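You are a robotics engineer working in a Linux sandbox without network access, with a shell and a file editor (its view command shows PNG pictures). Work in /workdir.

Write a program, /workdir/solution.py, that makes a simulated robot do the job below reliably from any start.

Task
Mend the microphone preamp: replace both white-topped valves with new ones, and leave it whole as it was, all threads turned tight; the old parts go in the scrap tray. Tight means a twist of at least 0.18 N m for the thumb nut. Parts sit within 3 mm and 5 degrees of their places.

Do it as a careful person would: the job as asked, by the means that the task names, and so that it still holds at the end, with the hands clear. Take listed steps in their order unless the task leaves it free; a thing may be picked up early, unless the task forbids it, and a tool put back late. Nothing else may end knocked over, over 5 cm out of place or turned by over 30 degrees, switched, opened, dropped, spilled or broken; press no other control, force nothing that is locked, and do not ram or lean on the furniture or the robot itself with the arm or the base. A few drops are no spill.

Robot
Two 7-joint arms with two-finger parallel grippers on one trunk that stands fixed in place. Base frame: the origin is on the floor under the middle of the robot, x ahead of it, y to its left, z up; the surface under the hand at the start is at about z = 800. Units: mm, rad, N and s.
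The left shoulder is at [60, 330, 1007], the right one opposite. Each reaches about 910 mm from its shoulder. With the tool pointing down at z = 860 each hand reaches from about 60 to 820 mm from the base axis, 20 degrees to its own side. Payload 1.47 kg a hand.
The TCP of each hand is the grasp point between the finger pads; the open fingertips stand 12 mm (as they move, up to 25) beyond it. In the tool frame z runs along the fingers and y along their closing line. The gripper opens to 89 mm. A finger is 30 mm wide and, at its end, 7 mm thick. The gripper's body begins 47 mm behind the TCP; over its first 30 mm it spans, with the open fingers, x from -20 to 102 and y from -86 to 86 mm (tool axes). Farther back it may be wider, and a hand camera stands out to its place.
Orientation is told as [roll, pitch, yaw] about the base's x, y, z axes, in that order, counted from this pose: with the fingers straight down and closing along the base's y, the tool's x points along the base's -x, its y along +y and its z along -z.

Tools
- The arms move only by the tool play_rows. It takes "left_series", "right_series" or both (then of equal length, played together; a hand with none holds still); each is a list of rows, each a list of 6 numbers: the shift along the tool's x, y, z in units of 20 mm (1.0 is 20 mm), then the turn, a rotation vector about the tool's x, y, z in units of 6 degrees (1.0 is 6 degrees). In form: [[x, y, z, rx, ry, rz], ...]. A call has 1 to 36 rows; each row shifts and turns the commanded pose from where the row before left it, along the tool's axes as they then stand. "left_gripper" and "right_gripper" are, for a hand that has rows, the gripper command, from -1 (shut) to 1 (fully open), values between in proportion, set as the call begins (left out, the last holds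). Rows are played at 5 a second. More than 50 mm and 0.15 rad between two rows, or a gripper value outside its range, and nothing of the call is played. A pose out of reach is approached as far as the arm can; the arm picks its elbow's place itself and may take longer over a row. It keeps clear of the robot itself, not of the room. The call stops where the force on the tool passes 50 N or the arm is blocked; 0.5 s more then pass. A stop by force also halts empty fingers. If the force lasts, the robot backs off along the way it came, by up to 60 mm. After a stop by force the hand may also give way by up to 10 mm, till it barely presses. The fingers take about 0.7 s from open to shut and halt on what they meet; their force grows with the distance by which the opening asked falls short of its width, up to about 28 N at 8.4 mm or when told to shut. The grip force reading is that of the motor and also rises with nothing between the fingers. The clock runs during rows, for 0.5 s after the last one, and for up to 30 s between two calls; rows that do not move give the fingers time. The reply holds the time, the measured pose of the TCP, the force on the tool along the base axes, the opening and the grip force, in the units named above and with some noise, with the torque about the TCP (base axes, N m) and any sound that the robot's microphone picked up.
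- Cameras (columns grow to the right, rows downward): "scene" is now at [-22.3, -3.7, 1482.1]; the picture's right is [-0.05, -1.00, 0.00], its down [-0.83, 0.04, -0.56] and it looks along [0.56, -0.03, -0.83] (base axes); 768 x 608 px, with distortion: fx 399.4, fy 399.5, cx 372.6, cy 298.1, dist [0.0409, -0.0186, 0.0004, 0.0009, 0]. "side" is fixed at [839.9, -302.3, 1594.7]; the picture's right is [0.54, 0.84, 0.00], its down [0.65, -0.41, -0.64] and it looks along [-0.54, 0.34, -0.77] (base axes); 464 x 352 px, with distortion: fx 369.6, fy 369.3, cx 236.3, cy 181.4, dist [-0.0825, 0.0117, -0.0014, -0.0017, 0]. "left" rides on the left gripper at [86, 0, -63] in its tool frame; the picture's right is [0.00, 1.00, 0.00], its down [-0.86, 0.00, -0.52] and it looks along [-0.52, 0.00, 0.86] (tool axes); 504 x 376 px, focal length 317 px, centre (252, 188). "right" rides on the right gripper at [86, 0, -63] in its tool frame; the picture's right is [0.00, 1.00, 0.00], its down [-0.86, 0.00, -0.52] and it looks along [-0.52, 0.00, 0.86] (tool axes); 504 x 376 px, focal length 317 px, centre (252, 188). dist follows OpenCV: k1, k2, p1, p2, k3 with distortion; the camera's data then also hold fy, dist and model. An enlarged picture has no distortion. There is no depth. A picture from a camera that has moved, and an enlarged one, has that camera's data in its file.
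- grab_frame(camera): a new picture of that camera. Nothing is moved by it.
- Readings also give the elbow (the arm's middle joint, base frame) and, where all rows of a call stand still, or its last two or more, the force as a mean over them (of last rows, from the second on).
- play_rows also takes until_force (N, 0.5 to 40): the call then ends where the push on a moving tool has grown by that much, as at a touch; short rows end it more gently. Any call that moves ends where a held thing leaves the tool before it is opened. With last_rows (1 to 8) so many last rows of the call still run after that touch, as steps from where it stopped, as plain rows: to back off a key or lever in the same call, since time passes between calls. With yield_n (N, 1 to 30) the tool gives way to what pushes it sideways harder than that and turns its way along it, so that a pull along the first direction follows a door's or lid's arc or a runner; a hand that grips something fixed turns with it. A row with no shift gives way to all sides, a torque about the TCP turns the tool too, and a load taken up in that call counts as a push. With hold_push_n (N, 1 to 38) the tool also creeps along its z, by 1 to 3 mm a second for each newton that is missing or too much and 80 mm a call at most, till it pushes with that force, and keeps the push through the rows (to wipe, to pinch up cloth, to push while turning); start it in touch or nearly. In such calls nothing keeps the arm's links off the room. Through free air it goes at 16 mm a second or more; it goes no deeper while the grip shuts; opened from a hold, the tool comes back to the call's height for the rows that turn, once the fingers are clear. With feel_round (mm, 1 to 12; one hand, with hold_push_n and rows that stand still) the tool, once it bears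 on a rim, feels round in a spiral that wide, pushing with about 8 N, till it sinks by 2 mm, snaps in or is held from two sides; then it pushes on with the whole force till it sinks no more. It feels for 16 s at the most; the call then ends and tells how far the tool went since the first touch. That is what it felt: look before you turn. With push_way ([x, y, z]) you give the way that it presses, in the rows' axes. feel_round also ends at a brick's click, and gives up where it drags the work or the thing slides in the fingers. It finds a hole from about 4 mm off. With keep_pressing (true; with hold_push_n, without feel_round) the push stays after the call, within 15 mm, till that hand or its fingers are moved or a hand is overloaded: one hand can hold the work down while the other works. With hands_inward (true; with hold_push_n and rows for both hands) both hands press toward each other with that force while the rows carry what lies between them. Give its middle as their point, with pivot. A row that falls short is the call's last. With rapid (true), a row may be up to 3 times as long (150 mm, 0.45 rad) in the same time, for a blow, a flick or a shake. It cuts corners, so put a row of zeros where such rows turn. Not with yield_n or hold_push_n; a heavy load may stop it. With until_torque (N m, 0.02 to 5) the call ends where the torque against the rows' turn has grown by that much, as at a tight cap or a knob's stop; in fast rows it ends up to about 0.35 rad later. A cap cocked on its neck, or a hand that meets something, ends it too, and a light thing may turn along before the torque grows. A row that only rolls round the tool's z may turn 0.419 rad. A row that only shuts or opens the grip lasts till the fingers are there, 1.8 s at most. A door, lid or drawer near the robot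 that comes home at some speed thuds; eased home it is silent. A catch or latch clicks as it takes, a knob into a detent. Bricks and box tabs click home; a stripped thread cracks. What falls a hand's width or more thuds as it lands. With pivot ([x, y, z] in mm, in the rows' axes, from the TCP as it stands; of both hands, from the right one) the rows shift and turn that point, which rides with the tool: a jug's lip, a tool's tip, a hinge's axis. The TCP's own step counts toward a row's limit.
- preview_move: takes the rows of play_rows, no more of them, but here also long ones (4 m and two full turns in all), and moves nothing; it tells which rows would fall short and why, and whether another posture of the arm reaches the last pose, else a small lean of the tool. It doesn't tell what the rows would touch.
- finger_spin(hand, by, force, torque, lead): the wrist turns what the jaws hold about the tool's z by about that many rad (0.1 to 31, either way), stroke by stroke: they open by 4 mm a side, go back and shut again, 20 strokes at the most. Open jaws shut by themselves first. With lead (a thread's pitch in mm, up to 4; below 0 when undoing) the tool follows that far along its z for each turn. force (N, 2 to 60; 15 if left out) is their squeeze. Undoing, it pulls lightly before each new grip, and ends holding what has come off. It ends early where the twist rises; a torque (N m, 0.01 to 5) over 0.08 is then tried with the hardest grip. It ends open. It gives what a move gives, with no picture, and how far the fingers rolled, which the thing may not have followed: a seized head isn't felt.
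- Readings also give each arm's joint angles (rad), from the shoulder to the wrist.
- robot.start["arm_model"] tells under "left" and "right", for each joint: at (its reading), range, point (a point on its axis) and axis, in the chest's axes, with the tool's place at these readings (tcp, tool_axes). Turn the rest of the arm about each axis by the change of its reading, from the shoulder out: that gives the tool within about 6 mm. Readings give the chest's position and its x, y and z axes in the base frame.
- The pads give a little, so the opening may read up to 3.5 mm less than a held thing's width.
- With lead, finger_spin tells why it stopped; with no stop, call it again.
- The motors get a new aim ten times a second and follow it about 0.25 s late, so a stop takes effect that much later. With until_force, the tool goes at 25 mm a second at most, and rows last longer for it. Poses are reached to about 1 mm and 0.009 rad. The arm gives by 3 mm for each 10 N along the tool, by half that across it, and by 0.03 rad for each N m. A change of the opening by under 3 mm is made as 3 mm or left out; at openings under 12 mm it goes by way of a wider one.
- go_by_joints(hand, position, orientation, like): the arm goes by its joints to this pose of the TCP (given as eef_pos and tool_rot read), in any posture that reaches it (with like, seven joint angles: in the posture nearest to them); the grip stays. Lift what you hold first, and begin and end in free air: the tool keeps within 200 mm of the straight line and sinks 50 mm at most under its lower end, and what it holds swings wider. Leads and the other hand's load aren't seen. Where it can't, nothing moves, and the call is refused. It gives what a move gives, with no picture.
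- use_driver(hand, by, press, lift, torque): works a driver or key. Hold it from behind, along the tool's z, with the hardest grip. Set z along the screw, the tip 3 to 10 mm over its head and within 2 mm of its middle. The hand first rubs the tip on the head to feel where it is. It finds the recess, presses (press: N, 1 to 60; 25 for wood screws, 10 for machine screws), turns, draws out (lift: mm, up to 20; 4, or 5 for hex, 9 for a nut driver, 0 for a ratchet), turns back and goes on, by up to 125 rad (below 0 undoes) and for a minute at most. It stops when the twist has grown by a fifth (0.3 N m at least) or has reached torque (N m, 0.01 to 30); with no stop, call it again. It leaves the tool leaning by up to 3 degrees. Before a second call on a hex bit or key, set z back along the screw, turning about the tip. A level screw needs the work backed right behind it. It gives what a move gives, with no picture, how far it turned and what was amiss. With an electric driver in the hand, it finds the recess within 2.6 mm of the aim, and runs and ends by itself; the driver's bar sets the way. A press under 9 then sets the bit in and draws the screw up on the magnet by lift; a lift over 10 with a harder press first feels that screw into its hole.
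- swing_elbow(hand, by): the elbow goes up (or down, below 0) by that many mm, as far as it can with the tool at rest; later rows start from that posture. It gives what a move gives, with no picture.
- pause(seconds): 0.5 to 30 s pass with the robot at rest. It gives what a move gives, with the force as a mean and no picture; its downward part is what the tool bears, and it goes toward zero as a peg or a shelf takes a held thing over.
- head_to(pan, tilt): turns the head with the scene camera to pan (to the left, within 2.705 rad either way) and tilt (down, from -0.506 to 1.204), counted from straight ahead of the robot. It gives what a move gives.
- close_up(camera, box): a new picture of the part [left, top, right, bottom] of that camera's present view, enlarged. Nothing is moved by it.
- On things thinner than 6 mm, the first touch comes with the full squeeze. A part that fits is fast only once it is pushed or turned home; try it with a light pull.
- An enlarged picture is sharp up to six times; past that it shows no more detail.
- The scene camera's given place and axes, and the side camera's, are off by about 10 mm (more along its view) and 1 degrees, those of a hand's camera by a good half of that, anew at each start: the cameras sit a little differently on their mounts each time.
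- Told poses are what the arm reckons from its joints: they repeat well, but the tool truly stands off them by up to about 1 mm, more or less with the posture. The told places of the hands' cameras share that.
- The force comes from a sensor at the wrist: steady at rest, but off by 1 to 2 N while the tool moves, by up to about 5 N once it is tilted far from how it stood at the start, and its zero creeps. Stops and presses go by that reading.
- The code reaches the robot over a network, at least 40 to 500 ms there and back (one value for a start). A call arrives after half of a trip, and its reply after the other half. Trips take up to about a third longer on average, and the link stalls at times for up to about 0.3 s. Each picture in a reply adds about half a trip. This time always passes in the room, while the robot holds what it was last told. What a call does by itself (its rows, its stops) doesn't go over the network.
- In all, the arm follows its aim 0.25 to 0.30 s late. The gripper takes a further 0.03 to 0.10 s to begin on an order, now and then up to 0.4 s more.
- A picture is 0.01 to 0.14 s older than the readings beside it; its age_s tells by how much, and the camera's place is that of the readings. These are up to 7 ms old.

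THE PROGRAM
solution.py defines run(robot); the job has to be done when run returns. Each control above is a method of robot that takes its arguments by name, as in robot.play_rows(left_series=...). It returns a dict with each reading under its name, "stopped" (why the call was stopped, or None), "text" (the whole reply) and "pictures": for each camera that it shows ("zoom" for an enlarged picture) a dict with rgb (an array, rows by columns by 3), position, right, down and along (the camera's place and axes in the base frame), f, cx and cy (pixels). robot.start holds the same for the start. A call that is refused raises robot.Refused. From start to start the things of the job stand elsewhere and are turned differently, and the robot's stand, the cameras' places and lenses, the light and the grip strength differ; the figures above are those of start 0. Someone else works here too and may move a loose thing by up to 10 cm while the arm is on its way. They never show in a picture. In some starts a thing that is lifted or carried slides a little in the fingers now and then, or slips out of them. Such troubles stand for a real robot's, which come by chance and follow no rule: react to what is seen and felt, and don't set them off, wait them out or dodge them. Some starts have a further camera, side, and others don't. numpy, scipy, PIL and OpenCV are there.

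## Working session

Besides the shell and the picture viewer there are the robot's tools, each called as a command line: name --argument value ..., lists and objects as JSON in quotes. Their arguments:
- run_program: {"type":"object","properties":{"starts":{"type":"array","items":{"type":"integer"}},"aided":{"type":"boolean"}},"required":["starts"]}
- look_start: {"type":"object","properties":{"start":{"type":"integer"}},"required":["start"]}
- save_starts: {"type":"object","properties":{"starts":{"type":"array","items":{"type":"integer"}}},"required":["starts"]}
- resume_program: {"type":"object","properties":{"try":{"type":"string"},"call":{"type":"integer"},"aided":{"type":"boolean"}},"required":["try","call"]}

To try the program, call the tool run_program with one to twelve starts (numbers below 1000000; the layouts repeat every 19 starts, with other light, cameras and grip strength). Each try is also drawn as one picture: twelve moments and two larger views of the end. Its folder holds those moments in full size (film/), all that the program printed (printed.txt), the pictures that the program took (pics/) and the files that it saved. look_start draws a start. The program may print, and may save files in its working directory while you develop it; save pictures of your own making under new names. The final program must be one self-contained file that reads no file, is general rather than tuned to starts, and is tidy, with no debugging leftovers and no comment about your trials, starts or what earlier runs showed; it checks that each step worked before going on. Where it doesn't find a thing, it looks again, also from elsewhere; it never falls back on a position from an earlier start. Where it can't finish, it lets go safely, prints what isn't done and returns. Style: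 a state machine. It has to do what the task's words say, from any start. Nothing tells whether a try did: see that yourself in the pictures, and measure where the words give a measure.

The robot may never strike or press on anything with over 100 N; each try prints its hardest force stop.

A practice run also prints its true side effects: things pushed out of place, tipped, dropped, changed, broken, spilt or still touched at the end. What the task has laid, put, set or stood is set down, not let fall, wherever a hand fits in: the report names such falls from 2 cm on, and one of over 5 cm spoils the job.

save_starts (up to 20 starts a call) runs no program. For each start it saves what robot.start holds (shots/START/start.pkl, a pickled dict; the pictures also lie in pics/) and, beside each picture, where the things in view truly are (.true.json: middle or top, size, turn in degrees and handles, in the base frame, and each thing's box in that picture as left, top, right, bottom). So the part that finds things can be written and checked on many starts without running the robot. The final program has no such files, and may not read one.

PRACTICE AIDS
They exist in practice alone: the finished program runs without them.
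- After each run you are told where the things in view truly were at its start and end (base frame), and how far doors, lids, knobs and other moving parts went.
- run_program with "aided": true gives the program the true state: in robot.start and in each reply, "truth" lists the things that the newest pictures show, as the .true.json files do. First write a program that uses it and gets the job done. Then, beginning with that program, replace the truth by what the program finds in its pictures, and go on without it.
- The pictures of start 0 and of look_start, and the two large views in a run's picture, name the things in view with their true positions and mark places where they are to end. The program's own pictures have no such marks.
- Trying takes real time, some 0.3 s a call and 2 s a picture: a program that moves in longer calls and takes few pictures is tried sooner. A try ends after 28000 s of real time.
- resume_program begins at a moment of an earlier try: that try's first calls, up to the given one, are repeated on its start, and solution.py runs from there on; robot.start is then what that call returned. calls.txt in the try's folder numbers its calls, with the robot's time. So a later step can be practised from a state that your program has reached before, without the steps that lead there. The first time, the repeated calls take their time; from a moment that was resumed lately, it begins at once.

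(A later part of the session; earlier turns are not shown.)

```bash
cd /workdir; cat src/a_base.py; cat src/c_hand.py
```

```text
"""Replace the white-topped valves of the microphone preamp.

The job is a state machine (class Job). Lengths are in mm, angles in rad, forces in N.
"""
import itertools
from collections import Counter
from contextlib import contextmanager, suppress
from dataclasses import dataclass, replace
from functools import lru_cache

import cv2
import numpy as np
from numpy.lib.stride_tricks import sliding_window_view
from scipy import ndimage
from scipy.optimize import least_squares, minimize
from scipy.spatial.transform import Rotation

DEG = np.pi / 180
UP = np.array([0.0, 0.0, 1.0])
NO_POINTS = np.zeros((0, 3))

# Sizes of the things; the heights are counted from the floor.
TABLE = 800.0
CHASSIS_TOP = TABLE + 52
GUARD_SIZE = np.array([185.0, 51.0, 75.0])
GUARD_TOP = CHASSIS_TOP + GUARD_SIZE[2]
STUD_TOP = GUARD_TOP + 11
GUARD_PERCH = 13.5
NUT_RADIUS, NUT_HEIGHT, NUT_PITCH = 13.5, 15.0, 1.0
NUT_TOP = GUARD_TOP + NUT_HEIGHT
HUB_RADIUS, HUB_HEIGHT = 8.7, 4.5
VALVE_RADIUS, VALVE_LENGTH = 11.0, 60.0
VALVE_FOOT = CHASSIS_TOP + 2
VALVE_TOP = VALVE_FOOT + VALVE_LENGTH
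SOCKET_TOP = VALVE_FOOT + 7.2
SOCKETS = (-69.0, -27.0, 27.0, 69.0)
TRAY_SIZE = np.array([125.0, 80.0, 30.0])
TRAY_FLOOR = TABLE + 3
HOLDER_SIZE = np.array([100.0, 45.0, 16.0])
NUT_SIZE = np.array([2 * NUT_RADIUS, 2 * NUT_RADIUS, NUT_HEIGHT])
LYING_VALVE = np.array([VALVE_LENGTH, 2 * VALVE_RADIUS, 2 * VALVE_RADIUS])
STANDING_VALVE = LYING_VALVE[::-1]
NUT_CIRCLES, SOCKET_CIRCLES, GUARD_CIRCLES = (13.1, 3.5), (13.0, 6.8), (4.4,)
CLUTTER_TOP = TABLE + 66
STAND_FRONT = 216.0


# ---------------------------------------------------------------- geometry

def unit(vector):
    return np.asarray(vector, float) / np.linalg.norm(vector)


def wrap(angle, period=2 * np.pi):
    return (angle + period / 2) % period - period / 2


def heading(angle):
    return np.array([np.cos(angle), np.sin(angle), 0.0])


def bearing(vector):
    return float(np.arctan2(vector[1], vector[0]))


def at(place, z):
    return np.array([place[0], place[1], z], float)


def turn(rotvec):
    return Rotation.from_rotvec(rotvec).as_matrix()


def rotvec_of(matrix):
    return Rotation.from_matrix(matrix).as_rotvec()


def angle_between(axes, other):
    return float(np.linalg.norm(rotvec_of(axes.T @ other)))


def frame(z, x):
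    """Axes with the given z, and their x as near as can be to the given one."""
    z = unit(z)
    x = unit(x - z * np.dot(x, z))
    return np.stack([x, np.cross(z, x), z], axis=1)


def downward(side, lean=0.0, toward=0.0):
    """Tool axes: fingers down, camera on the given side, then the fingers leaned toward a bearing."""
    return turn(-lean * heading(toward + np.pi / 2)) @ frame(-UP, heading(side))


def circle(radius, z=0.0, count=36):
    angles = np.linspace(0, 2 * np.pi, count, endpoint=False)
    return np.stack([radius * np.cos(angles), radius * np.sin(angles), np.full(count, z)], axis=1)


def corners(size):
    """Corners of a box that stands on the origin."""
    return np.array(list(itertools.product((-0.5, 0.5), (-0.5, 0.5), (0.0, 1.0)))) * size


def rolled(size):
    """The size of a box after a quarter turn about its length."""
    return size[[0, 2, 1]]


def lattice(size, step=12.0):
    """Points throughout a box that stands on the origin."""
    shares = [np.linspace(low, low + 1, int(np.ceil(length / step)) + 1) for low, length in zip((-0.5, -0.5, 0), size)]
    return np.array(list(itertools.product(*shares))) * size


@dataclass
class Spot:
    """Where a thing is on the bench, and how it is turned about the vertical."""
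    x: float
    y: float
    yaw: float = 0.0

    @property
    def xy(self):
        return np.array([self.x, self.y])

    def turned_to(self, yaw):
        return Spot(self.x, self.y, yaw)

    def point(self, along=0.0, across=0.0, z=0.0):
        return self.carry(np.array([along, across, z]))

    def carry(self, points):
        """From the thing's own axes to the base frame."""
        c, s = np.cos(self.yaw), np.sin(self.yaw)
        return points @ np.array([[c, s, 0], [-s, c, 0], [0, 0, 1]]) + [self.x, self.y, 0.0]

    def own(self, points):
        """From the base frame to the thing's own axes."""
        c, s = np.cos(self.yaw), np.sin(self.yaw)
        return (points - [self.x, self.y, 0.0]) @ np.array([[c, -s, 0], [s, c, 0], [0, 0, 1]])

    def gap(self, other):
        return float(np.linalg.norm(self.xy - other.xy))


class Grid:
    """A rectangle of the bench in square cells; the first index runs along x."""

    def __init__(self, low, high, step):
        self.low, self.step = np.array(low[:2], float), step
        self.x, self.y = np.meshgrid(np.arange(low[0], high[0], step), np.arange(low[1], high[1], step),
                                     indexing="ij")
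        self.shape = self.x.shape

    @classmethod
    def around(cls, middle, reach, step):
        return cls(np.asarray(middle[:2]) - reach, np.asarray(middle[:2]) + reach + step / 2, step)

    def points(self, z):
        return np.stack([self.x, self.y, np.full(self.shape, z)], axis=-1)

    def place(self, index):
        return self.low + np.asarray(index) * self.step

    def cells(self, points):
        index = np.rint((points[..., :2] - self.low) / self.step).astype(int)
        return index[..., 0].clip(0, self.shape[0] - 1), index[..., 1].clip(0, self.shape[1] - 1)

    def read(self, values, points):
        return values[self.cells(points)]

    def distance_from(self, marked):
        return ndimage.distance_transform_edt(~marked) * self.step if marked.any() else np.full(self.shape, 1e3)

    def offsets(self, reach):
        """The level offsets of a square kernel's cells from its middle."""
        count = int(np.ceil(reach / self.step))
        return np.stack(np.mgrid[-count:count + 1, -count:count + 1, 0:1], axis=-1)[:, :, 0] * self.step

    def disc(self, radius, hole=0.0):
        """A round kernel."""
        distance = np.linalg.norm(self.offsets(radius), axis=-1)
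        return ((distance <= radius) & (distance >= hole)).astype(np.uint8)

    def beyond(self, size, yaw, reach):
        """A kernel that tells how far its cells lie outside a rectangle (below 0: inside)."""
        own = Spot(0, 0, yaw).own(self.offsets(np.linalg.norm(size[:2]) / 2 + 1.5 * reach))
        return (abs(own) - size / 2)[..., :2].max(axis=-1)


class View:
    """A picture with its camera.

    The mount corrects the camera's place and turn, in its own axes; blinds are convex bodies in its way."""

    def __init__(self, picture, mount=np.zeros(6), blinds=()):
        self.picture, self.blinds = picture, list(blinds)
        self.rgb = np.asarray(picture["rgb"], np.float32)
        axes = np.stack([picture["right"], picture["down"], picture["along"]], axis=1)
        self.origin = picture["position"] + axes @ mount[:3]
        self.axes = axes @ turn(mount[3:])
        self.focal = np.array([picture["f"], picture.get("fy", picture["f"])], float)
        self.centre = np.array([picture["cx"], picture["cy"]], float)
        self.dist = picture.get("dist")

    def project(self, points):
        local = (np.asarray(points, float) - self.origin) @ self.axes
        flat = local[..., :2] / np.maximum(local[..., 2:], 1.0)
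        if self.dist is not None:
            k1, k2, p1, p2, k3 = self.dist
            x, y = flat[..., 0], flat[..., 1]
            r2 = np.minimum(x * x + y * y, 2.0)
            gain = 1 + k1 * r2 + k2 * r2 ** 2 + k3 * r2 ** 3
            flat = np.stack([x * gain + 2 * p1 * x * y + p2 * (r2 + 2 * x * x),
                             y * gain + p1 * (r2 + 2 * y * y) + 2 * p2 * x * y], axis=-1)
        return flat * self.focal + self.centre - 0.5

    def covers(self, points, border=2):
        pixels = self.project(points)
        return ((pixels >= border) & (pixels <= np.array(self.rgb.shape[1::-1]) - 1 - border)).all(axis=-1)

    def pixel_size(self, point):
        return np.linalg.norm(point - self.origin) / self.focal[0]

    def sample(self, points, image=None):
        """The picture (or an image of its size) at a two-dimensional array of points."""
        pixels = self.project(points).astype(np.float32)
        return cv2.remap(self.rgb if image is None else image, pixels[..., 0], pixels[..., 1],
                         cv2.INTER_LINEAR, borderMode=cv2.BORDER_REPLICATE)

    def plan(self, grid, z):
        """The picture as a plan of the level at height z."""
        points = grid.points(z)
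        ratio = grid.step / self.pixel_size(points[grid.shape[0] // 2, grid.shape[1] // 2])
        return self.sample(points, cv2.GaussianBlur(self.rgb, (0, 0), 0.4 * ratio) if ratio > 1.5 else None)

    def onto(self, points, z):
        """Where the lines of sight through the points meet the level at height z."""
        rays = points - self.origin
        return self.origin + rays * ((z - self.origin[2]) / rays[..., 2:])

    def shadow(self, grid, body, z):
        """The cells at height z that a convex body hides."""
        body = body[body[:, 2] < self.origin[2] - 10]
        mask = np.zeros(grid.shape, np.uint8)
        if len(body) > 2:
            cells = np.clip((self.onto(body, z)[:, 1::-1] - grid.low[::-1]) / grid.step, -2e4, 2e4)
            cv2.fillConvexPoly(mask, cv2.convexHull(np.rint(cells).astype(np.int32)), 1)
        return mask > 0

    def shows(self, grid, z, bodies=()):
        """The cells at height z that are in the picture, and hidden neither by blinds nor by these bodies."""
        cells = self.covers(grid.points(z))
        for body in [*self.blinds, *bodies]:
            cells &= ~self.shadow(grid, body, z)
        return cells


# ---------------------------------------------------------------- the hands

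CAMERA = np.array([86.0, 0.0, -63.0])
SIGHT = np.array([-0.5175, 0.0, 0.8557])
LEVEL_LEAN = 31.2 * DEG
FULL_OPENING = 88.9
WRIST = 247.0
STILL = [0.0] * 6


class Trouble(Exception):
    """A step did not work out; the job may try it again."""


class Missing(Trouble):
    """A thing is not where it was taken to be."""

    def __init__(self, name, what="is not where it was"):
        super().__init__(f"the {name} {what}")
        self.name = name


class Slipped(Missing):
    """A thing has left the fingers."""


class Link:
    """The robot, and its newest reply."""

    def __init__(self, robot):
        self.robot = robot
        self.reply = robot.start

    def call(self, control, **arguments):
        try:
            self.reply = getattr(self.robot, control)(**arguments)
        except self.robot.Refused as refusal:
            raise Trouble(f"{control} was refused: {refusal}") from None
        return self.reply

    def picture(self, camera, box=None):
        if box is None:
            return self.robot.grab_frame(camera=camera)["pictures"][camera]
        return self.robot.close_up(camera=camera, box=box)["pictures"]["zoom"]


def fingertip(opening):
    """How far the fingertips stand beyond the TCP."""
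    return float(np.interp(opening, [0, 22, 33, 44, 58, 71, 89], [25, 25.8, 25.6, 24.3, 22.1, 19.1, 13]))


def finger_points(opening, side):
    """Points on one finger and its links, in the tool's axes; the lowest lie closest together."""
    tip, inner = fingertip(opening), opening / 2
    points = []
    for height in (0, 5, 10, 15, 22, 30, 40, 52):
        points += [(x, side * y, tip - height) for x in np.linspace(-15, 15, 11 if height < 16 else 5)
                   for y in (inner, inner + 8)]
        if height >= 10:
            points += [(x, side * (inner + np.interp(height, [35, 52], [17, 21])), tip - height)
                       for x in np.linspace(-12, 12, 7)]
    knuckle = np.array([62 + 0.36 * (opening - 22), -45])
    for y, z in [*np.linspace([inner + 21, tip - 52], knuckle, 5)[1:], knuckle - [0, 20]]:
        points += [(x, side * y, z) for x in (-15, 0, 15)]
    return np.array(points)


def body_points():
    """Points on the gripper's body, the box on its back, the camera with its bracket, and the wrist."""
    boxes = [((48, 108, 33), 0, -80), ((72, 106, 70), 0, -150), ((30, 40, 42), -48, -119),
             ((36, 36, 45), 88, -95), ((40, 20, 40), 55, -125)]
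    return np.vstack([lattice(np.array(size), 14) + (x, 0, z) for size, x, z in boxes]
                     + [circle(50, z, 16) for z in range(-165, -310, -20)])


BODY_POINTS = body_points()


@lru_cache
def hand_points(opening):
    return np.vstack([finger_points(opening, -1), finger_points(opening, 1), BODY_POINTS])


def sight_pose(target, distance, axes):
    """The place of the TCP from which the hand's camera looks at the target."""
    return target - axes @ (SIGHT * distance + CAMERA)


class Hand:
    """One arm. It keeps count of its commanded pose, from which all rows go on.

    Its mount is its camera's error, its bias is how far off it reckons its own place."""

    def __init__(self, link, name):
        self.link, self.name = link, name
        start = link.robot.start
        model = start["arm_model"][name]
        self.shoulder = np.array(start["chest position"]) + model["point"][0]
        self.roll_sign = -np.sign(np.dot(model["axis"][6], model["tool_axes"][2]))
        self.mount, self.bias = np.zeros(6), np.zeros(3)
        self.place, self.axes = self.measured()

    def read(self, reading):
        return np.array(self.link.reply[f"{self.name}_{reading}"], float)

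    @property
    def opening(self):
        return float(self.read("gripper_width"))

    def measured(self):
        turned = Rotation.from_euler("xyz", self.read("tool_rot")).as_matrix()
        return self.read("eef_pos") - self.bias, turned @ downward(np.pi)

    def sync(self):
        self.place, self.axes = self.measured()

    def outward(self, place):
        return bearing(place[:2] - self.shoulder[:2])

    def stance(self, place, axes):
        """How far the wrist is from the shoulder, and how far its last joint is from the middle of its range."""
        to_shoulder = self.shoulder - (place - WRIST * axes[:, 2])
        along = to_shoulder @ axes[:, 2]
        across = to_shoulder - along * axes[:, 2]
        stretch = np.hypot(along, np.linalg.norm(across) - 76)
        to_elbow = to_shoulder * 0.55 + UP * np.sqrt(max(325 ** 2 - stretch ** 2 / 4, 0)) * 0.5
        return stretch, float(np.arctan2(-to_elbow @ axes[:, 1], -to_elbow @ axes[:, 0]))

    def reaches(self, place, axes, farthest=636):
        stretch, roll = self.stance(place, axes)
        return 230 < stretch < farthest and abs(roll) < 155 * DEG

    def eased(self, place, axes):
        """The pose, leaned outward as little as it takes to reach it."""
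        hinge = -heading(self.outward(place) + np.pi / 2)
        options = [turn(hinge * lean) @ axes for lean in np.arange(0, 46, 2) * DEG]
        return place, next((each for each in options if self.stance(place, each)[0] < 630), axes)

    def angles(self, place, axes, roll=None):
        """The camera's side and the lean, counted so that the last joint stays within its range."""
        swing = np.cross(-UP, axes[:, 2])
        swing *= np.arccos(np.clip(-axes[2, 2], -1, 1)) / max(np.linalg.norm(swing), 1e-9)
        roll = self.stance(place, axes)[1] if roll is None else roll
        expected = self.outward(place - WRIST * axes[:, 2]) + roll
        return np.array([expected + wrap(bearing(turn(-swing) @ axes[:, 0]) - expected), swing[0], swing[1]])

    def path(self, poses, step=45.0, sweep=0.14):
        """Legs of evenly spaced poses, from the commanded pose through the given ones."""
        place = self.place
        angles = self.angles(place, self.axes, self.roll_sign * self.read("joint angles")[6])
        legs = []
        for goal, axes in poses:
            change = self.angles(goal, axes) - angles
            if abs(wrap(change[0])) < 10 * DEG and np.linalg.norm(goal - place) < 100:
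                change[0] = wrap(change[0])
            turning = abs(change[0]) + np.linalg.norm(change[1:])
            count = int(max(1, np.ceil(np.linalg.norm(goal - place) / step), np.ceil(turning / sweep)))
            leg = []
            for share in np.arange(1, count + 1) / count:
                side, *swing = angles + change * share
                leg.append((place + (goal - place) * share, turn([*swing, 0.0]) @ downward(side)))
            legs.append(leg)
            place, angles = goal, angles + change
        return legs

    def rows(self, poses):
        place, axes, rows = self.place, self.axes, []
        for goal, goal_axes in poses:
            rows.append([*map(float, axes.T @ (goal - place) / 20),
                         *map(float, rotvec_of(axes.T @ goal_axes) / (6 * DEG))])
            place, axes = goal, goal_axes
        return rows

    def play(self, rows, opening=None, **options):
        if opening is not None:
            options[f"{self.name}_gripper"] = float(np.clip(2 * opening / FULL_OPENING - 1, -1, 1))
        return self.link.call("play_rows", **{f"{self.name}_series": rows}, **options)

    def mind_elbow(self):
        """Keep the elbow off the trunk, and the right one turned in, clear of the shelf on the wall."""
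        line = unit(self.place - WRIST * self.axes[:, 2] - self.shoulder)
        elbow = self.read("elbow") - self.shoulder
        elbow, up = elbow - line * (elbow @ line), UP - line * line[2]
        swivel = np.arctan2(elbow @ np.cross(up, line), elbow @ up)
        if abs(swivel) > 62 * DEG or (self.name == "right" and 3 * DEG < swivel < 28 * DEG):
            rise = np.linalg.norm(elbow) * np.linalg.norm(up) * (np.cos(44 * DEG) - np.cos(swivel))
            if abs(rise) > 10:
                self.link.call("swing_elbow", hand=self.name, by=float(rise))
                self.sync()

    def is_at(self, place, axes, slack):
        now, now_axes = self.measured()
        return np.linalg.norm(now - place) < 6 * slack and angle_between(now_axes, axes) < 3 * DEG * slack

    def follow(self, poses, opening=None, step=45.0, slack=1.0):
        """Go through free air by way of the poses; a last stretch that falls short is tried once more."""
        for goals in (poses, poses[-1:]):
            way = [pose for leg in self.path(goals, step) for pose in leg + leg[-1:]]
            for part in np.array_split(np.arange(len(way)), np.ceil(len(way) / 7) if step > 20 else 1):
                stopped = self.play(self.rows([way[index] for index in part]), opening)["stopped"]
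                if stopped:
                    self.sync()
                    raise Trouble(f"the {self.name} hand was stopped: {stopped}")
                self.place, self.axes = way[part[-1]]
                if part[-1] < len(way) - 1:
                    self.mind_elbow()
            if self.is_at(*poses[-1], slack):
                return
            self.sync()
            self.mind_elbow()
        raise Trouble(f"the {self.name} hand fell short of its aim")

    def go(self, place, axes=None, opening=None, step=45.0):
        self.follow([(place, self.axes if axes is None else axes)], opening, step)

    def settle(self, place, axes=None, opening=None, step=45.0):
        """Go, and take up what the arm misses by."""
        axes = self.axes if axes is None else axes
        self.go(place, axes, opening, step)
        if np.linalg.norm(self.measured()[0] - place) > 0.3:
            self.sync()
            self.go(place, axes)

    def creep(self, goal, force, slowly):
        length = np.linalg.norm(goal - self.place)
        slowly = min(slowly, length)
        marks = np.r_[np.linspace(0, length - slowly, int(np.ceil((length - slowly) / 3.5)) + 1)[1:],
                      np.linspace(length - slowly, length, int(np.ceil(slowly / 0.6)) + 1)[1:]]
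        rows = self.rows([(self.place + (goal - self.place) * mark / length, self.axes) for mark in marks])
        for first in range(0, len(rows), 36):
            if self.play(rows[first:first + 36], until_force=force)["stopped"]:
                self.sync()
                return True
        self.place = goal
        return False

    def feel(self, goal, force=2.5, slowly=0.0):
        """Go straight toward the goal, the last mm slowly, till the tool is pushed against. Tells whether it is.

        The force reading jumps at times, so a touch counts only if it comes again at the same place."""
        way, touched_at = unit(goal - self.place), None
        while self.creep(goal, force, slowly):
            if touched_at is not None and (self.place - touched_at) @ way < 1.0:
                return True
            if (goal - self.place) @ way < 1.5:
                return False
            touched_at, slowly = self.place, np.inf
        return False

    def press(self, rows, force, **options):
        """Play rows while pushing down, then ease off. Gives the height under the push, and the reply."""
        down = list(map(float, -self.axes[2]))
        reply = self.play(rows, hold_push_n=force, push_way=down, **options)
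        height = self.measured()[0][2]
        self.play([STILL] * 8, hold_push_n=2, push_way=down, yield_n=1)
        self.sync()
        return height, reply

    def blinds(self):
        """What stands in the camera's way, in the tool's axes."""
        swelling = corners(np.full(3, 8.0)) - 4 * UP
        return [(finger_points(self.opening, side)[:-9, None] + swelling).reshape(-1, 3) for side in (-1, 1)]

    def view(self, target=None, reach=None):
        """A picture by the hand's camera; with a target, enlarged to the part within reach of it."""
        place, axes = self.measured()
        blinds = [body @ axes.T + place for body in self.blinds()]
        picture = self.link.picture(self.name, None if target is None else self.box_round(target, reach))
        return View(dict(picture, position=picture["position"] - self.bias), self.mount, blinds)

    def box_round(self, target, reach):
        place, axes = self.measured()
        whole = dict(self.link.robot.start["pictures"][self.name], position=place + axes @ CAMERA,
                     right=axes[:, 1], down=axes @ np.cross(SIGHT, [0, 1, 0]), along=axes @ SIGHT)
        view = View(whole, self.mount)
        size = np.array(view.rgb.shape[1::-1], float)
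        half = size / 2 * np.clip(2 * reach / view.pixel_size(target) / size[1], 1 / 6, 1)
        middle = np.clip(view.project(target), half, size - half)
        return [int(round(side)) for side in (*(middle - half), *(middle + half))]


def fit_mount(sightings, guess):
    """The camera's error on its mount, and the nut's place, from sightings of the nut's top.

    A sighting is (picture, line of sight in the camera's axes, expected error in mm)."""
    def misses(values):
        out = [values[:3] / 6, values[3:6] / (0.7 * DEG), [(values[8] - NUT_TOP) / 0.7]]
        for picture, ray, error in sightings:
            view = View(picture, values[:6])
            out.append((view.onto(view.origin + view.axes @ ray, values[8]) - values[6:])[:2] / error)
        return np.concatenate(out)

    best = least_squares(misses, np.r_[np.zeros(6), guess.xy, NUT_TOP], loss="soft_l1", f_scale=2,
                         x_scale=[1, 1, 1, 0.01, 0.01, 0.01, 1, 1, 1])
    return best.x[:6], Spot(*best.x[6:8]), best.fun[7:]
```

```bash
cd /workdir; cat src/d_bench.py; sed -n 1,280p src/e_work.py
```

```text
# ---------------------------------------------------------------- the bench

@dataclass(eq=False)
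class Thing:
    """A box that stands for a thing, or for a part of one."""
    name: str
    size: np.ndarray
    spot: Spot
    foot: float = TABLE

    @property
    def top(self):
        return self.spot.point(z=self.foot + self.size[2])

    def raised(self, by):
        return replace(self, foot=self.foot + by)

    def shifted(self, by):
        return replace(self, spot=Spot(*(self.spot.xy + by[:2]), self.spot.yaw))

    def corners(self, margin=0.0):
        return self.spot.carry(corners(self.size + [2 * margin, 2 * margin, 0]) + UP * self.foot)

    def points(self):
        return self.spot.carry(lattice(self.size) + UP * self.foot)

    def distance(self, points):
        beyond = abs(self.spot.own(points) - UP * (self.foot + self.size[2] / 2)) - self.size / 2
        outside = np.linalg.norm(np.maximum(beyond, 0), axis=-1)
        if self.name != "tray":
            return outside
        from_wall = -beyond[..., :2].max(axis=-1) - 3
        return np.where(from_wall > 0, np.hypot(from_wall, outside), outside)

    def level_distance(self, points):
        return np.linalg.norm(np.maximum(abs(self.spot.own(points)) - self.size / 2, 0)[..., :2], axis=-1)


def best_valve(view, grid, allowed, foot, names):
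    """The new or stray valve with its middle on an allowed cell, and how well it matches the picture."""
    matches = {name: find_valve(view, grid, allowed, foot, white=name == "stray valve") for name in names}
    name = max(names, key=lambda name: matches[name][1])
    return Thing(name, LYING_VALVE, matches[name][0], foot), matches[name][1]


class Bench:
    """What is known of the preamp, of the loose things on and round it, and of the room between them."""

    def __init__(self):
        self.stud = Spot(450.0, 0.0)
        self.sockets = dict.fromkeys(SOCKETS, "unseen")
        self.things = []
        self.scrap = NO_POINTS
        self.front = np.inf
        self.bare = self.free = self.guard_fell = False
        self.grid = self.top = self.covered = self.clutter = self.from_clutter = None

    def all(self, name):
        return [thing for thing in self.things if thing.name == name]

    def one(self, name):
        if not self.all(name):
            raise Missing(name, "is not in sight")
        return self.all(name)[0]

    def forget(self, *names):
        self.things = [thing for thing in self.things if thing.name not in names]

    @contextmanager
    def supposing(self, thing, *moved):
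        """The bench as it would be with a thing moved, or gone."""
        things, self.things = self.things, [*(other for other in self.things if other is not thing), *moved]
        try:
            yield
        finally:
            self.things = things

    def on_preamp(self, name, size, along=0.0, across=0.0, foot=CHASSIS_TOP):
        return Thing(name, np.array(size, float), Spot(*self.stud.point(along, across)[:2], self.stud.yaw), foot)

    def chassis(self):
        return self.on_preamp("chassis", (232, 132, 52), across=-30, foot=TABLE)

    def preamp(self):
        parts = [self.chassis(),
                 *(self.on_preamp("knob", (24, 12, 38), along, 41, TABLE) for along in (-86, 86)),
                 self.on_preamp("mains transformer", (58, 36, 49), 68, -71),
                 self.on_preamp("capacitors", (62, 26, 39), -8.5, -73),
                 self.on_preamp("small transformer", (37, 30, 35), -81, -70.5),
                 self.on_preamp("sockets", (180, 26, SOCKET_TOP - CHASSIS_TOP)),
                 self.on_preamp("stud", (5, 5, STUD_TOP - CHASSIS_TOP))]
        return parts + [self.on_preamp("seated valve", STANDING_VALVE, along, foot=VALVE_FOOT)
                        for along, content in self.sockets.items() if content != "empty"]

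    def standing_over(self, level, but=None):
        """All things but one, as far as they rise above a level."""
        return [thing for thing in self.preamp() + self.things if thing is not but and thing.top[2] > level]

    def keeps_clear(self, points, margin, but=None, level=TABLE):
        """Whether the points are that far from all things over a level but one; low clutter is left to the touch."""
        if any(thing.distance(points).min() < margin for thing in self.standing_over(level, but)):
            return False
        high = points[points[:, 2] > TABLE + 25]
        above = np.maximum(high[:, 2] - CLUTTER_TOP, 0)
        return self.grid is None or (np.hypot(self.grid.read(self.from_clutter, high), above) >= margin).all()

    def apart(self, grid, margin, level=TABLE, but=None):
        """The cells at a level over the bench, or over the chassis, that lie clear of all things but one."""
        points = grid.points(level)
        clear = np.all([thing.level_distance(points) > margin for thing in self.standing_over(level, but)], axis=0)
        return clear & (self.chassis().level_distance(points) == 0) if level >= CHASSIS_TOP else clear

    def room_for(self, size, keep_free):
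        """For each cell, how ill it suits a thing of that size: it is bare, and best away from all else."""
        grid = self.grid
        free = self.free & (self.from_clutter > 20) & (grid.x > self.front) & self.apart(grid, 3)
        wanted = np.zeros(grid.shape, bool)
        wanted[grid.cells(keep_free[keep_free[:, 2] < TABLE + size[2] + 20])] = True
        cost = sum(weight * np.maximum(reach - grid.distance_from(cells), 0) ** 2
                   for cells, reach, weight in ((~free, 20, 0.3), (~self.top, 70, 0.04), (wanted, 40, 0.15)))
        return np.where(grid.distance_from(~free) > 3, cost, np.inf).astype(np.float32)

    def read(self, views, lacking):
        """Make out the bare bench, and the lacking boxes and nut, in views from above."""
        grid = self.grid = self.grid or Grid((STAND_FRONT, self.stud.y - 220), (960, self.stud.y + 320), 2.0)
        solids = [thing.corners(1) for thing in self.preamp() + self.all("guard")]
        shown = [view.shows(grid, TABLE, solids) for view in views]
        bares = [bare_bench(view, grid, cells) for view, cells in zip(views, shown)]
        bare = self.bare = self.bare | large_patches(np.any(bares, axis=0), 800)
        self.top = np.maximum.accumulate(np.maximum.accumulate(bare, axis=0)[:, ::-1], axis=1)[:, ::-1]
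        self.covered = ~self.filled(np.any(bares, axis=0))
        self.clutter = self.top & ~self.filled(bare) & np.any(shown, axis=0)
        overhead = [grid.read(cells, view.onto(grid.points(TABLE + 35), TABLE)) for view, cells in zip(views, bares)]
        self.free |= self.filled(bare) & self.filled(np.any(overhead, axis=0))
        self.read_boxes(views, bares, lacking)
        if "nut" in lacking:
            self.read_nut(views)
        self.sort_out_clutter()

    def filled(self, cells):
        return cv2.morphologyEx(cells.astype(np.uint8), cv2.MORPH_CLOSE, self.grid.disc(4)) > 0

    def sort_out_clutter(self):
        """Clutter is what stands on the bench and is none of the known things; under these the bench is free."""
        for thing in self.preamp() + self.things:
            near = thing.level_distance(self.grid.points(TABLE)) <= 14
            self.clutter &= ~near
            self.front = min(self.front, thing.corners()[:, 0].min())
            if thing in self.things and thing.foot == TABLE:
                self.free |= near & self.top
        self.from_clutter = self.grid.distance_from(cv2.erode(self.clutter.astype(np.uint8), self.grid.disc(6)) > 0)

    def beside_preamp(self):
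        return self.top & (self.chassis().level_distance(self.grid.points(TABLE)) > 10)

    def read_boxes(self, views, bares, lacking):
        balanced = [(view, view.rgb * 100 / np.median(view.plan(self.grid, TABLE)[bare], axis=0))
                    for view, bare in zip(views, bares) if bare.any()]
        guard_sizes, beside = [GUARD_SIZE] + [rolled(GUARD_SIZE)] * self.guard_fell, self.beside_preamp()
        roomy = self.grid.distance_from(~self.free) > 15
        for name, sizes, colour, allowed in (("tray", [TRAY_SIZE], redness, beside),
                                             ("holder", [HOLDER_SIZE], woodiness, beside),
                                             ("guard", guard_sizes, darkness, beside & roomy)):
            if name in lacking:
                box = find_box([(view, colour(rgb)) for view, rgb in balanced], self.grid, sizes, allowed)
                if box is not None:
                    self.things.append(Thing(name, *box))

    def read_nut(self, views):
        for view in views:
            spot = spot_nut(view, self.grid, TABLE, self.beside_preamp())
            spot = spot and find_nut(view, Grid.around(spot.xy, 20, 1.0), TABLE)
            if spot is not None and not self.all("nut"):
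                self.things.append(Thing("nut", NUT_SIZE, spot))

    def likely_valves(self, views, names):
        """What covers the bench, taken for valves by one of these names; the most alike come first."""
        grid, solids = self.grid, [thing.corners(1) for thing in self.preamp() + self.things]
        shown = {view: view.shows(grid, TABLE + VALVE_RADIUS, solids) for view in views}
        cells = (self.top & (mean_in(self.covered & self.apart(grid, 3), grid.disc(6)) > 0.7)
                 & (grid.distance_from(self.free) < 22) & np.any(list(shown.values()), axis=0))
        found, valves, unsearched = [], [], cells.copy()
        while unsearched.any():
            middle = grid.place(peak(mean_in(unsearched, np.ones((21, 21))) * unsearched))
            within = abs(grid.points(0)[..., :2] - middle).max(axis=-1) < 22
            view = min(views, key=lambda view: np.linalg.norm(view.origin[:2] - middle)
                       - 500 * shown[view][within & cells].mean())
            tile = Grid.around(middle, 22, 1.4)
            found.append(best_valve(view, tile, grid.read(cells, tile.points(0)), TABLE, names))
            unsearched &= ~within
        for valve, _ in sorted(found, key=lambda pair: -pair[1]):
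            if all(valve.spot.gap(other.spot) > 20 for other in valves):
                valves.append(valve)
        return valves


# ---------------------------------------------------------------- taking and putting

@dataclass(eq=False)
class Grip:
    """How a hand takes a thing: the tool's pose in the thing's own axes, and the fingers on the way in."""
    hand: "Worker"
    place: np.ndarray
    axes: np.ndarray
    width: float
    opening: float
    margin: float = 6.0
    aside: float = 0.0
    frees_top: bool = False

    def pose(self, thing):
        return thing.spot.carry(self.place + UP * thing.foot), turn(UP * thing.spot.yaw) @ self.axes

    @property
    def lean(self):
        return float(np.arccos(min(-self.axes[2, 2], 1.0)))

    def way_in(self, thing):
        place, axes = self.pose(thing)
        return place + axes[:, 1] * self.aside, axes

    def lifts(self, thing, by=35.0):
        return all(self.hand.reaches(*self.pose(thing.raised(height)), 628) for height in (0, by))

    def fits(self, thing, but=None):
        return self.hand.fits(*self.way_in(thing), self.opening, self.margin, but or thing, thing.foot)

    def in_tool(self, points):
        return (points - self.place) @ self.axes


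class Worker(Hand):
    """A hand that minds the things on the bench, and what it holds.

    Its aim is the pose at which it is about to take or put something; aims that failed are shunned."""

    def __init__(self, link, name, bench):
        super().__init__(link, name)
        self.bench = bench
        self.load = self.grip = self.aim = None
        self.shunned = []
        self.parked = self.sits_true = False

    def play(self, rows, opening=None, **options):
        self.parked = False
        reply = super().play(rows, opening, **options)
        if self.load is not None and self.opening < self.grip.width - 8:
            lost, self.load = self.load, None
            self.sync()
            raise Slipped(lost.name, "slipped from the fingers")
        return reply

    def blinds(self):
        return super().blinds() + ([] if self.load is None else [self.grip.in_tool(corners(self.load.size))])

    def body(self, opening):
        points = hand_points(opening)
        return points if self.load is None else np.vstack([points, self.grip.in_tool(lattice(self.load.size))])

    def fits(self, place, axes, opening, margin, but=None, level=TABLE):
        return (self.reaches(place, axes)
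                and self.bench.keeps_clear(hand_points(opening) @ axes.T + place, margin, but, level)
                and not any(np.linalg.norm(place - other) < 6 and angle_between(axes, other_axes) < 6 * DEG
                            for other, other_axes in self.shunned))

    def is_clear(self, body, place, axes, margin=10.0):
        points = body @ axes.T + place
        return points[:, 2].min() > TABLE + margin and self.bench.keeps_clear(points, margin)

    def route(self, place, axes, opening):
        """Poses that lead to the given one, over the things on the way and no higher.

        A load is not raised before it has to be."""
        body = np.vstack([self.body(self.opening), hand_points(opening)])
        start = self.place, self.axes
        if self.load is not None and self.place[2] < place[2] - 20:
            for pose in self.path([(at(place, self.place[2]), axes)], 12, 0.07)[0]:
                if not (self.reaches(*pose) and self.is_clear(body, *pose)):
                    break
                start = pose
        lead = [start] * (start[0] is not self.place)
        for height in np.arange(min(self.place[2], place[2], 1130), 1140, 10):
            poses = [self.eased(at(end, height), end_axes) if height > end[2] else (end, end_axes)
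                     for end, end_axes in (start, (place, axes))]
            if all(self.is_clear(body, *pose) for pose in self.path(poses, 12, 0.07)[1]):
                return [*lead, *poses, (place, axes)]
        raise Trouble(f"the {self.name} hand has no free way")

    def travel(self, place, axes, opening=FULL_OPENING, slack=1.0):
        """Go round or over the things on the way; the opening holds for an empty hand."""
        self.mind_elbow()
        if self.load is None:
            self.follow(self.route(place, axes, opening), opening, 45.0, slack)
        else:
            self.follow(self.route(place, axes, self.opening), None, 30.0, slack)
        self.mind_elbow()

    def travel_over(self, place, axes, by=24.0):
        self.travel(*self.eased(place + UP * by, axes))

    def park(self):
        """Wait at the hand's own side, with the elbow turned in."""
        if self.parked:
            return
        left = self.name == "left"
        place = np.array([290.0, 400.0, 1100.0] if left else [240.0, max(self.bench.stud.y - 260, -330), 1100.0])
        outward = self.outward(place)
        self.travel(place, downward(outward), slack=10)
        posture = [-outward, -0.9, 0, 2.3, 0, 1.7, 0] if left else [outward - 0.9, -0.9, 0.5, 2.3, 0.4, 1.7, -0.6]
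        stopped = None
        with suppress(Trouble):
            stopped = self.link.call("go_by_joints", hand=self.name, position=list(self.read("eef_pos")),
                                     orientation=list(self.read("tool_rot")), like=posture)["stopped"]
        self.sync()
        self.parked = not stopped

    def withdraw(self):
        """Get clear of the work after a trouble."""
        self.sync()
        if self.aim is not None:
            self.shunned.append(self.aim)
        self.aim, self.sits_true = None, False
        if self.load is None and not self.parked and self.place[2] < 1050:
            self.let_go(max(self.opening + 6, 34.0), 50.0)
        elif self.load is not None and not self.is_clear(self.body(self.opening), self.place, self.axes):
            self.lift(30.0)

    def hover(self, target, axes, nearest=75):
        """Wait over a target, where the hand would go on to it."""
        for distance in range(nearest, 260, 15):
            pose = self.eased(target - axes[:, 2] * distance, axes)
            if self.is_clear(self.body(70.0), *pose):
                break
        self.travel(*pose, 70.0, slack=4)

    def look_down(self, target, distance, reach=None, side=None):
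        """Look at a target from as nearly straight above as the arm can."""
        outward = self.outward(target)
        side = outward if side is None else side
        axes = downward(side, LEVEL_LEAN, side)
        place = sight_pose(target, distance, axes)
        for _ in range(40):
            if self.stance(place, axes)[0] > 630:
                place = place - 10 * heading(outward)
        self.travel(place, axes, slack=4)
        return self.view() if reach is None else self.view(target, reach)

    def calibrate(self):
        """Look at the nut from several sides, to learn how the camera sits. Gives the nut's spot as this arm has it."""
        stud, sightings = self.bench.stud, []
        outward = self.outward(stud.xy)
        level = LEVEL_LEAN if self.name == "left" else 0.0
        self.mount, self.bias = np.zeros(6), np.zeros(3)
        self.sync()
        for twist, lean, farthest, aside in ((0, level, 250, 0), (-100, 0, 270, 110), (-100, 0, 158, 0), (0, 0, 158, 0),
                                             (100, 0, 158, 0), (100, 0, 270, -110), (0, level, 190, 0)):
            axes, top = downward(outward + twist * DEG, lean, outward), stud.point(z=NUT_TOP)
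            places = [sight_pose(top, distance, axes) + axes[:, 1] * aside for distance in range(farthest, 140, -20)]
            place = next((place for place in places if self.reaches(place, axes)), places[-1])
            self.follow([self.eased(place, axes)], FULL_OPENING, slack=4)
            view = self.view(top, 35 if sightings else 70)
            nut = find_nut(view, Grid.around(stud.xy, 35 if sightings else 60, 1.0), GUARD_TOP)
            if nut is not None:
                sightings.append((view.picture, view.axes.T @ unit(nut.point(z=NUT_TOP) - view.origin),
                                  0.6 if lean else 0.4 if aside else 0.15))
                self.mount, stud, misses = fit_mount(sightings, nut)
        if len(sightings) < 5 or np.median(abs(misses)) > 2:
            raise Trouble(f"the {self.name} camera did not keep sight of the nut")
        self.bench.stud = stud
        return stud

    def sight_guard(self, guard):
        """The spot of a guard that stands upright on the bench about there, by its hole and its edges; or None."""
        hole, roundness = find_circle(self.view(guard.top, 30), guard.top, GUARD_CIRCLES, 15)
        spot, strength = find_guard_turn(self.view(guard.top, 105), hole.turned_to(guard.spot.yaw), guard.top[2],
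                                         10 * DEG)
        return spot if roundness > 0.5 and strength > GUARD_SHOWS else None

    def sight_valve(self, valve, names):
        """The valve by one of these names that lies about there, and how well it matches the picture."""
        grid, middle = Grid.around(valve.spot.xy, 28, 1.4), valve.top - UP * VALVE_RADIUS
        view = self.look_down(middle, 290, 60)
        return best_valve(view, grid, self.bench.apart(grid, 4, middle[2], valve), valve.foot, names)

    def sight_nut(self, nut, grip):
        """A view of a nut, on the way to a grip or, in a narrow place, from above; and the nut's spot or None."""
        grid = Grid.around(nut.spot.xy, 20, 1.0)
        if nut.foot == CHASSIS_TOP:
            view, allowed = self.look_down(nut.top, 240, 35), self.bench.apart(grid, 8, nut.foot, nut)
        else:
            self.hover(nut.top, grip.pose(nut)[1])
            view, allowed = self.view(nut.top, 35), True
        return view, find_nut(view, grid, nut.foot, allowed)

    def reach_round(self, thing, grip):
        """Bring the open fingers round a thing."""
        place, axes = self.aim = grip.way_in(thing)
        start = place - axes[:, 2] * (thing.top[2] + 10 + fingertip(grip.opening) - place[2]) / -axes[2, 2]
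        self.travel(*self.eased(start, axes), grip.opening)
        self.settle(start, axes)
        if self.feel(place, 4.0):
            self.go(start)
            raise Missing(thing.name, "or something beside it stood in the fingers' way")
        self.aim = None

    def close_on(self, thing, grip):
        self.play([STILL] * 4, 0.0)
        if abs(self.opening - grip.width + 1) > 3:
            self.play([STILL] * 3, grip.opening)
            raise Missing(thing.name, "was not between the fingers")
        self.load, self.grip, self.sits_true = thing, grip, True
        self.bench.things = [other for other in self.bench.things if other is not thing]

    def take(self, thing, grip):
        self.reach_round(thing, grip)
        self.close_on(thing, grip)

    def lift(self, by, step=8.0):
        self.go(*self.eased(self.place + UP * by, self.axes), step=step)

    def lift_off(self, by, force):
        """Lift the load, unless it is held fast."""
        if self.feel(self.place + UP * by, force):
            stuck = self.load
            self.bench.things.append(stuck)
            self.let_go(self.grip.opening)
            raise Trouble(f"the {stuck.name} is stuck")

    def spin(self, by, until, **options):
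        """Turn the nut till the robot gives that reason for a stop. Tells whether it did, and how far it turned."""
        turned = 0.0
        for _ in range(6):
            reply = self.link.call("finger_spin", hand=self.name, by=by, lead=float(np.sign(by) * NUT_PITCH), force=20,
                                   **options)
            self.sync()
            turned += abs(reply["fingers rolled"])
            if until in (reply["stopped"] or ""):
                return True, turned
            if self.opening < NUT_SIZE[1] - 6:
                break
        return False, turned

    def let_go(self, opening, back=40.0):
        self.load = None
        self.play([STILL] * 3, opening)
        self.follow([self.eased(self.place - self.axes[:, 2] * back, self.axes)], step=15.0, slack=3)

    def set_down(self, place, axes):
        """Lower the load till it bears on what is under it, at about that pose."""
        self.aim = place, axes
        self.travel_over(place, axes)
        self.go(place + UP * 24, axes)
        if not self.feel(place - UP * 18, slowly=24.0) or self.place[2] > place[2] + 14:
            self.go(place + UP * 24)
            raise Trouble(f"the {self.load.name} found no firm stand")
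        self.aim = None

    def put(self, placed):
        self.set_down(*self.grip.pose(placed))
        self.bench.things.append(placed)
        self.let_go(self.grip.opening)

    def rub_in(self, place, axes, depth):
        """Set the load on at a place and rub it round. Tells whether it sank below that place by the depth."""
        self.go(at(self.place, place[2] + 2.5))
        self.settle(place + UP * 2.5, axes)
        if not self.feel(place - UP * (depth + 2), slowly=9.0) or self.place[2] < place[2] - depth:
            return True
        points = [*circle(1.0, count=6)] * 2 + [np.zeros(3)]
        return self.press(self.rows([(self.place + point, self.axes) for point in points]), 4)[0] < place[2] - depth

    def seek(self, place, axes, depth):
        """Try place after place round the given one, most of them the way in which a load slides, till it sinks."""
        around = Spot(*place[:2], bearing(axes[:, 0]))
```

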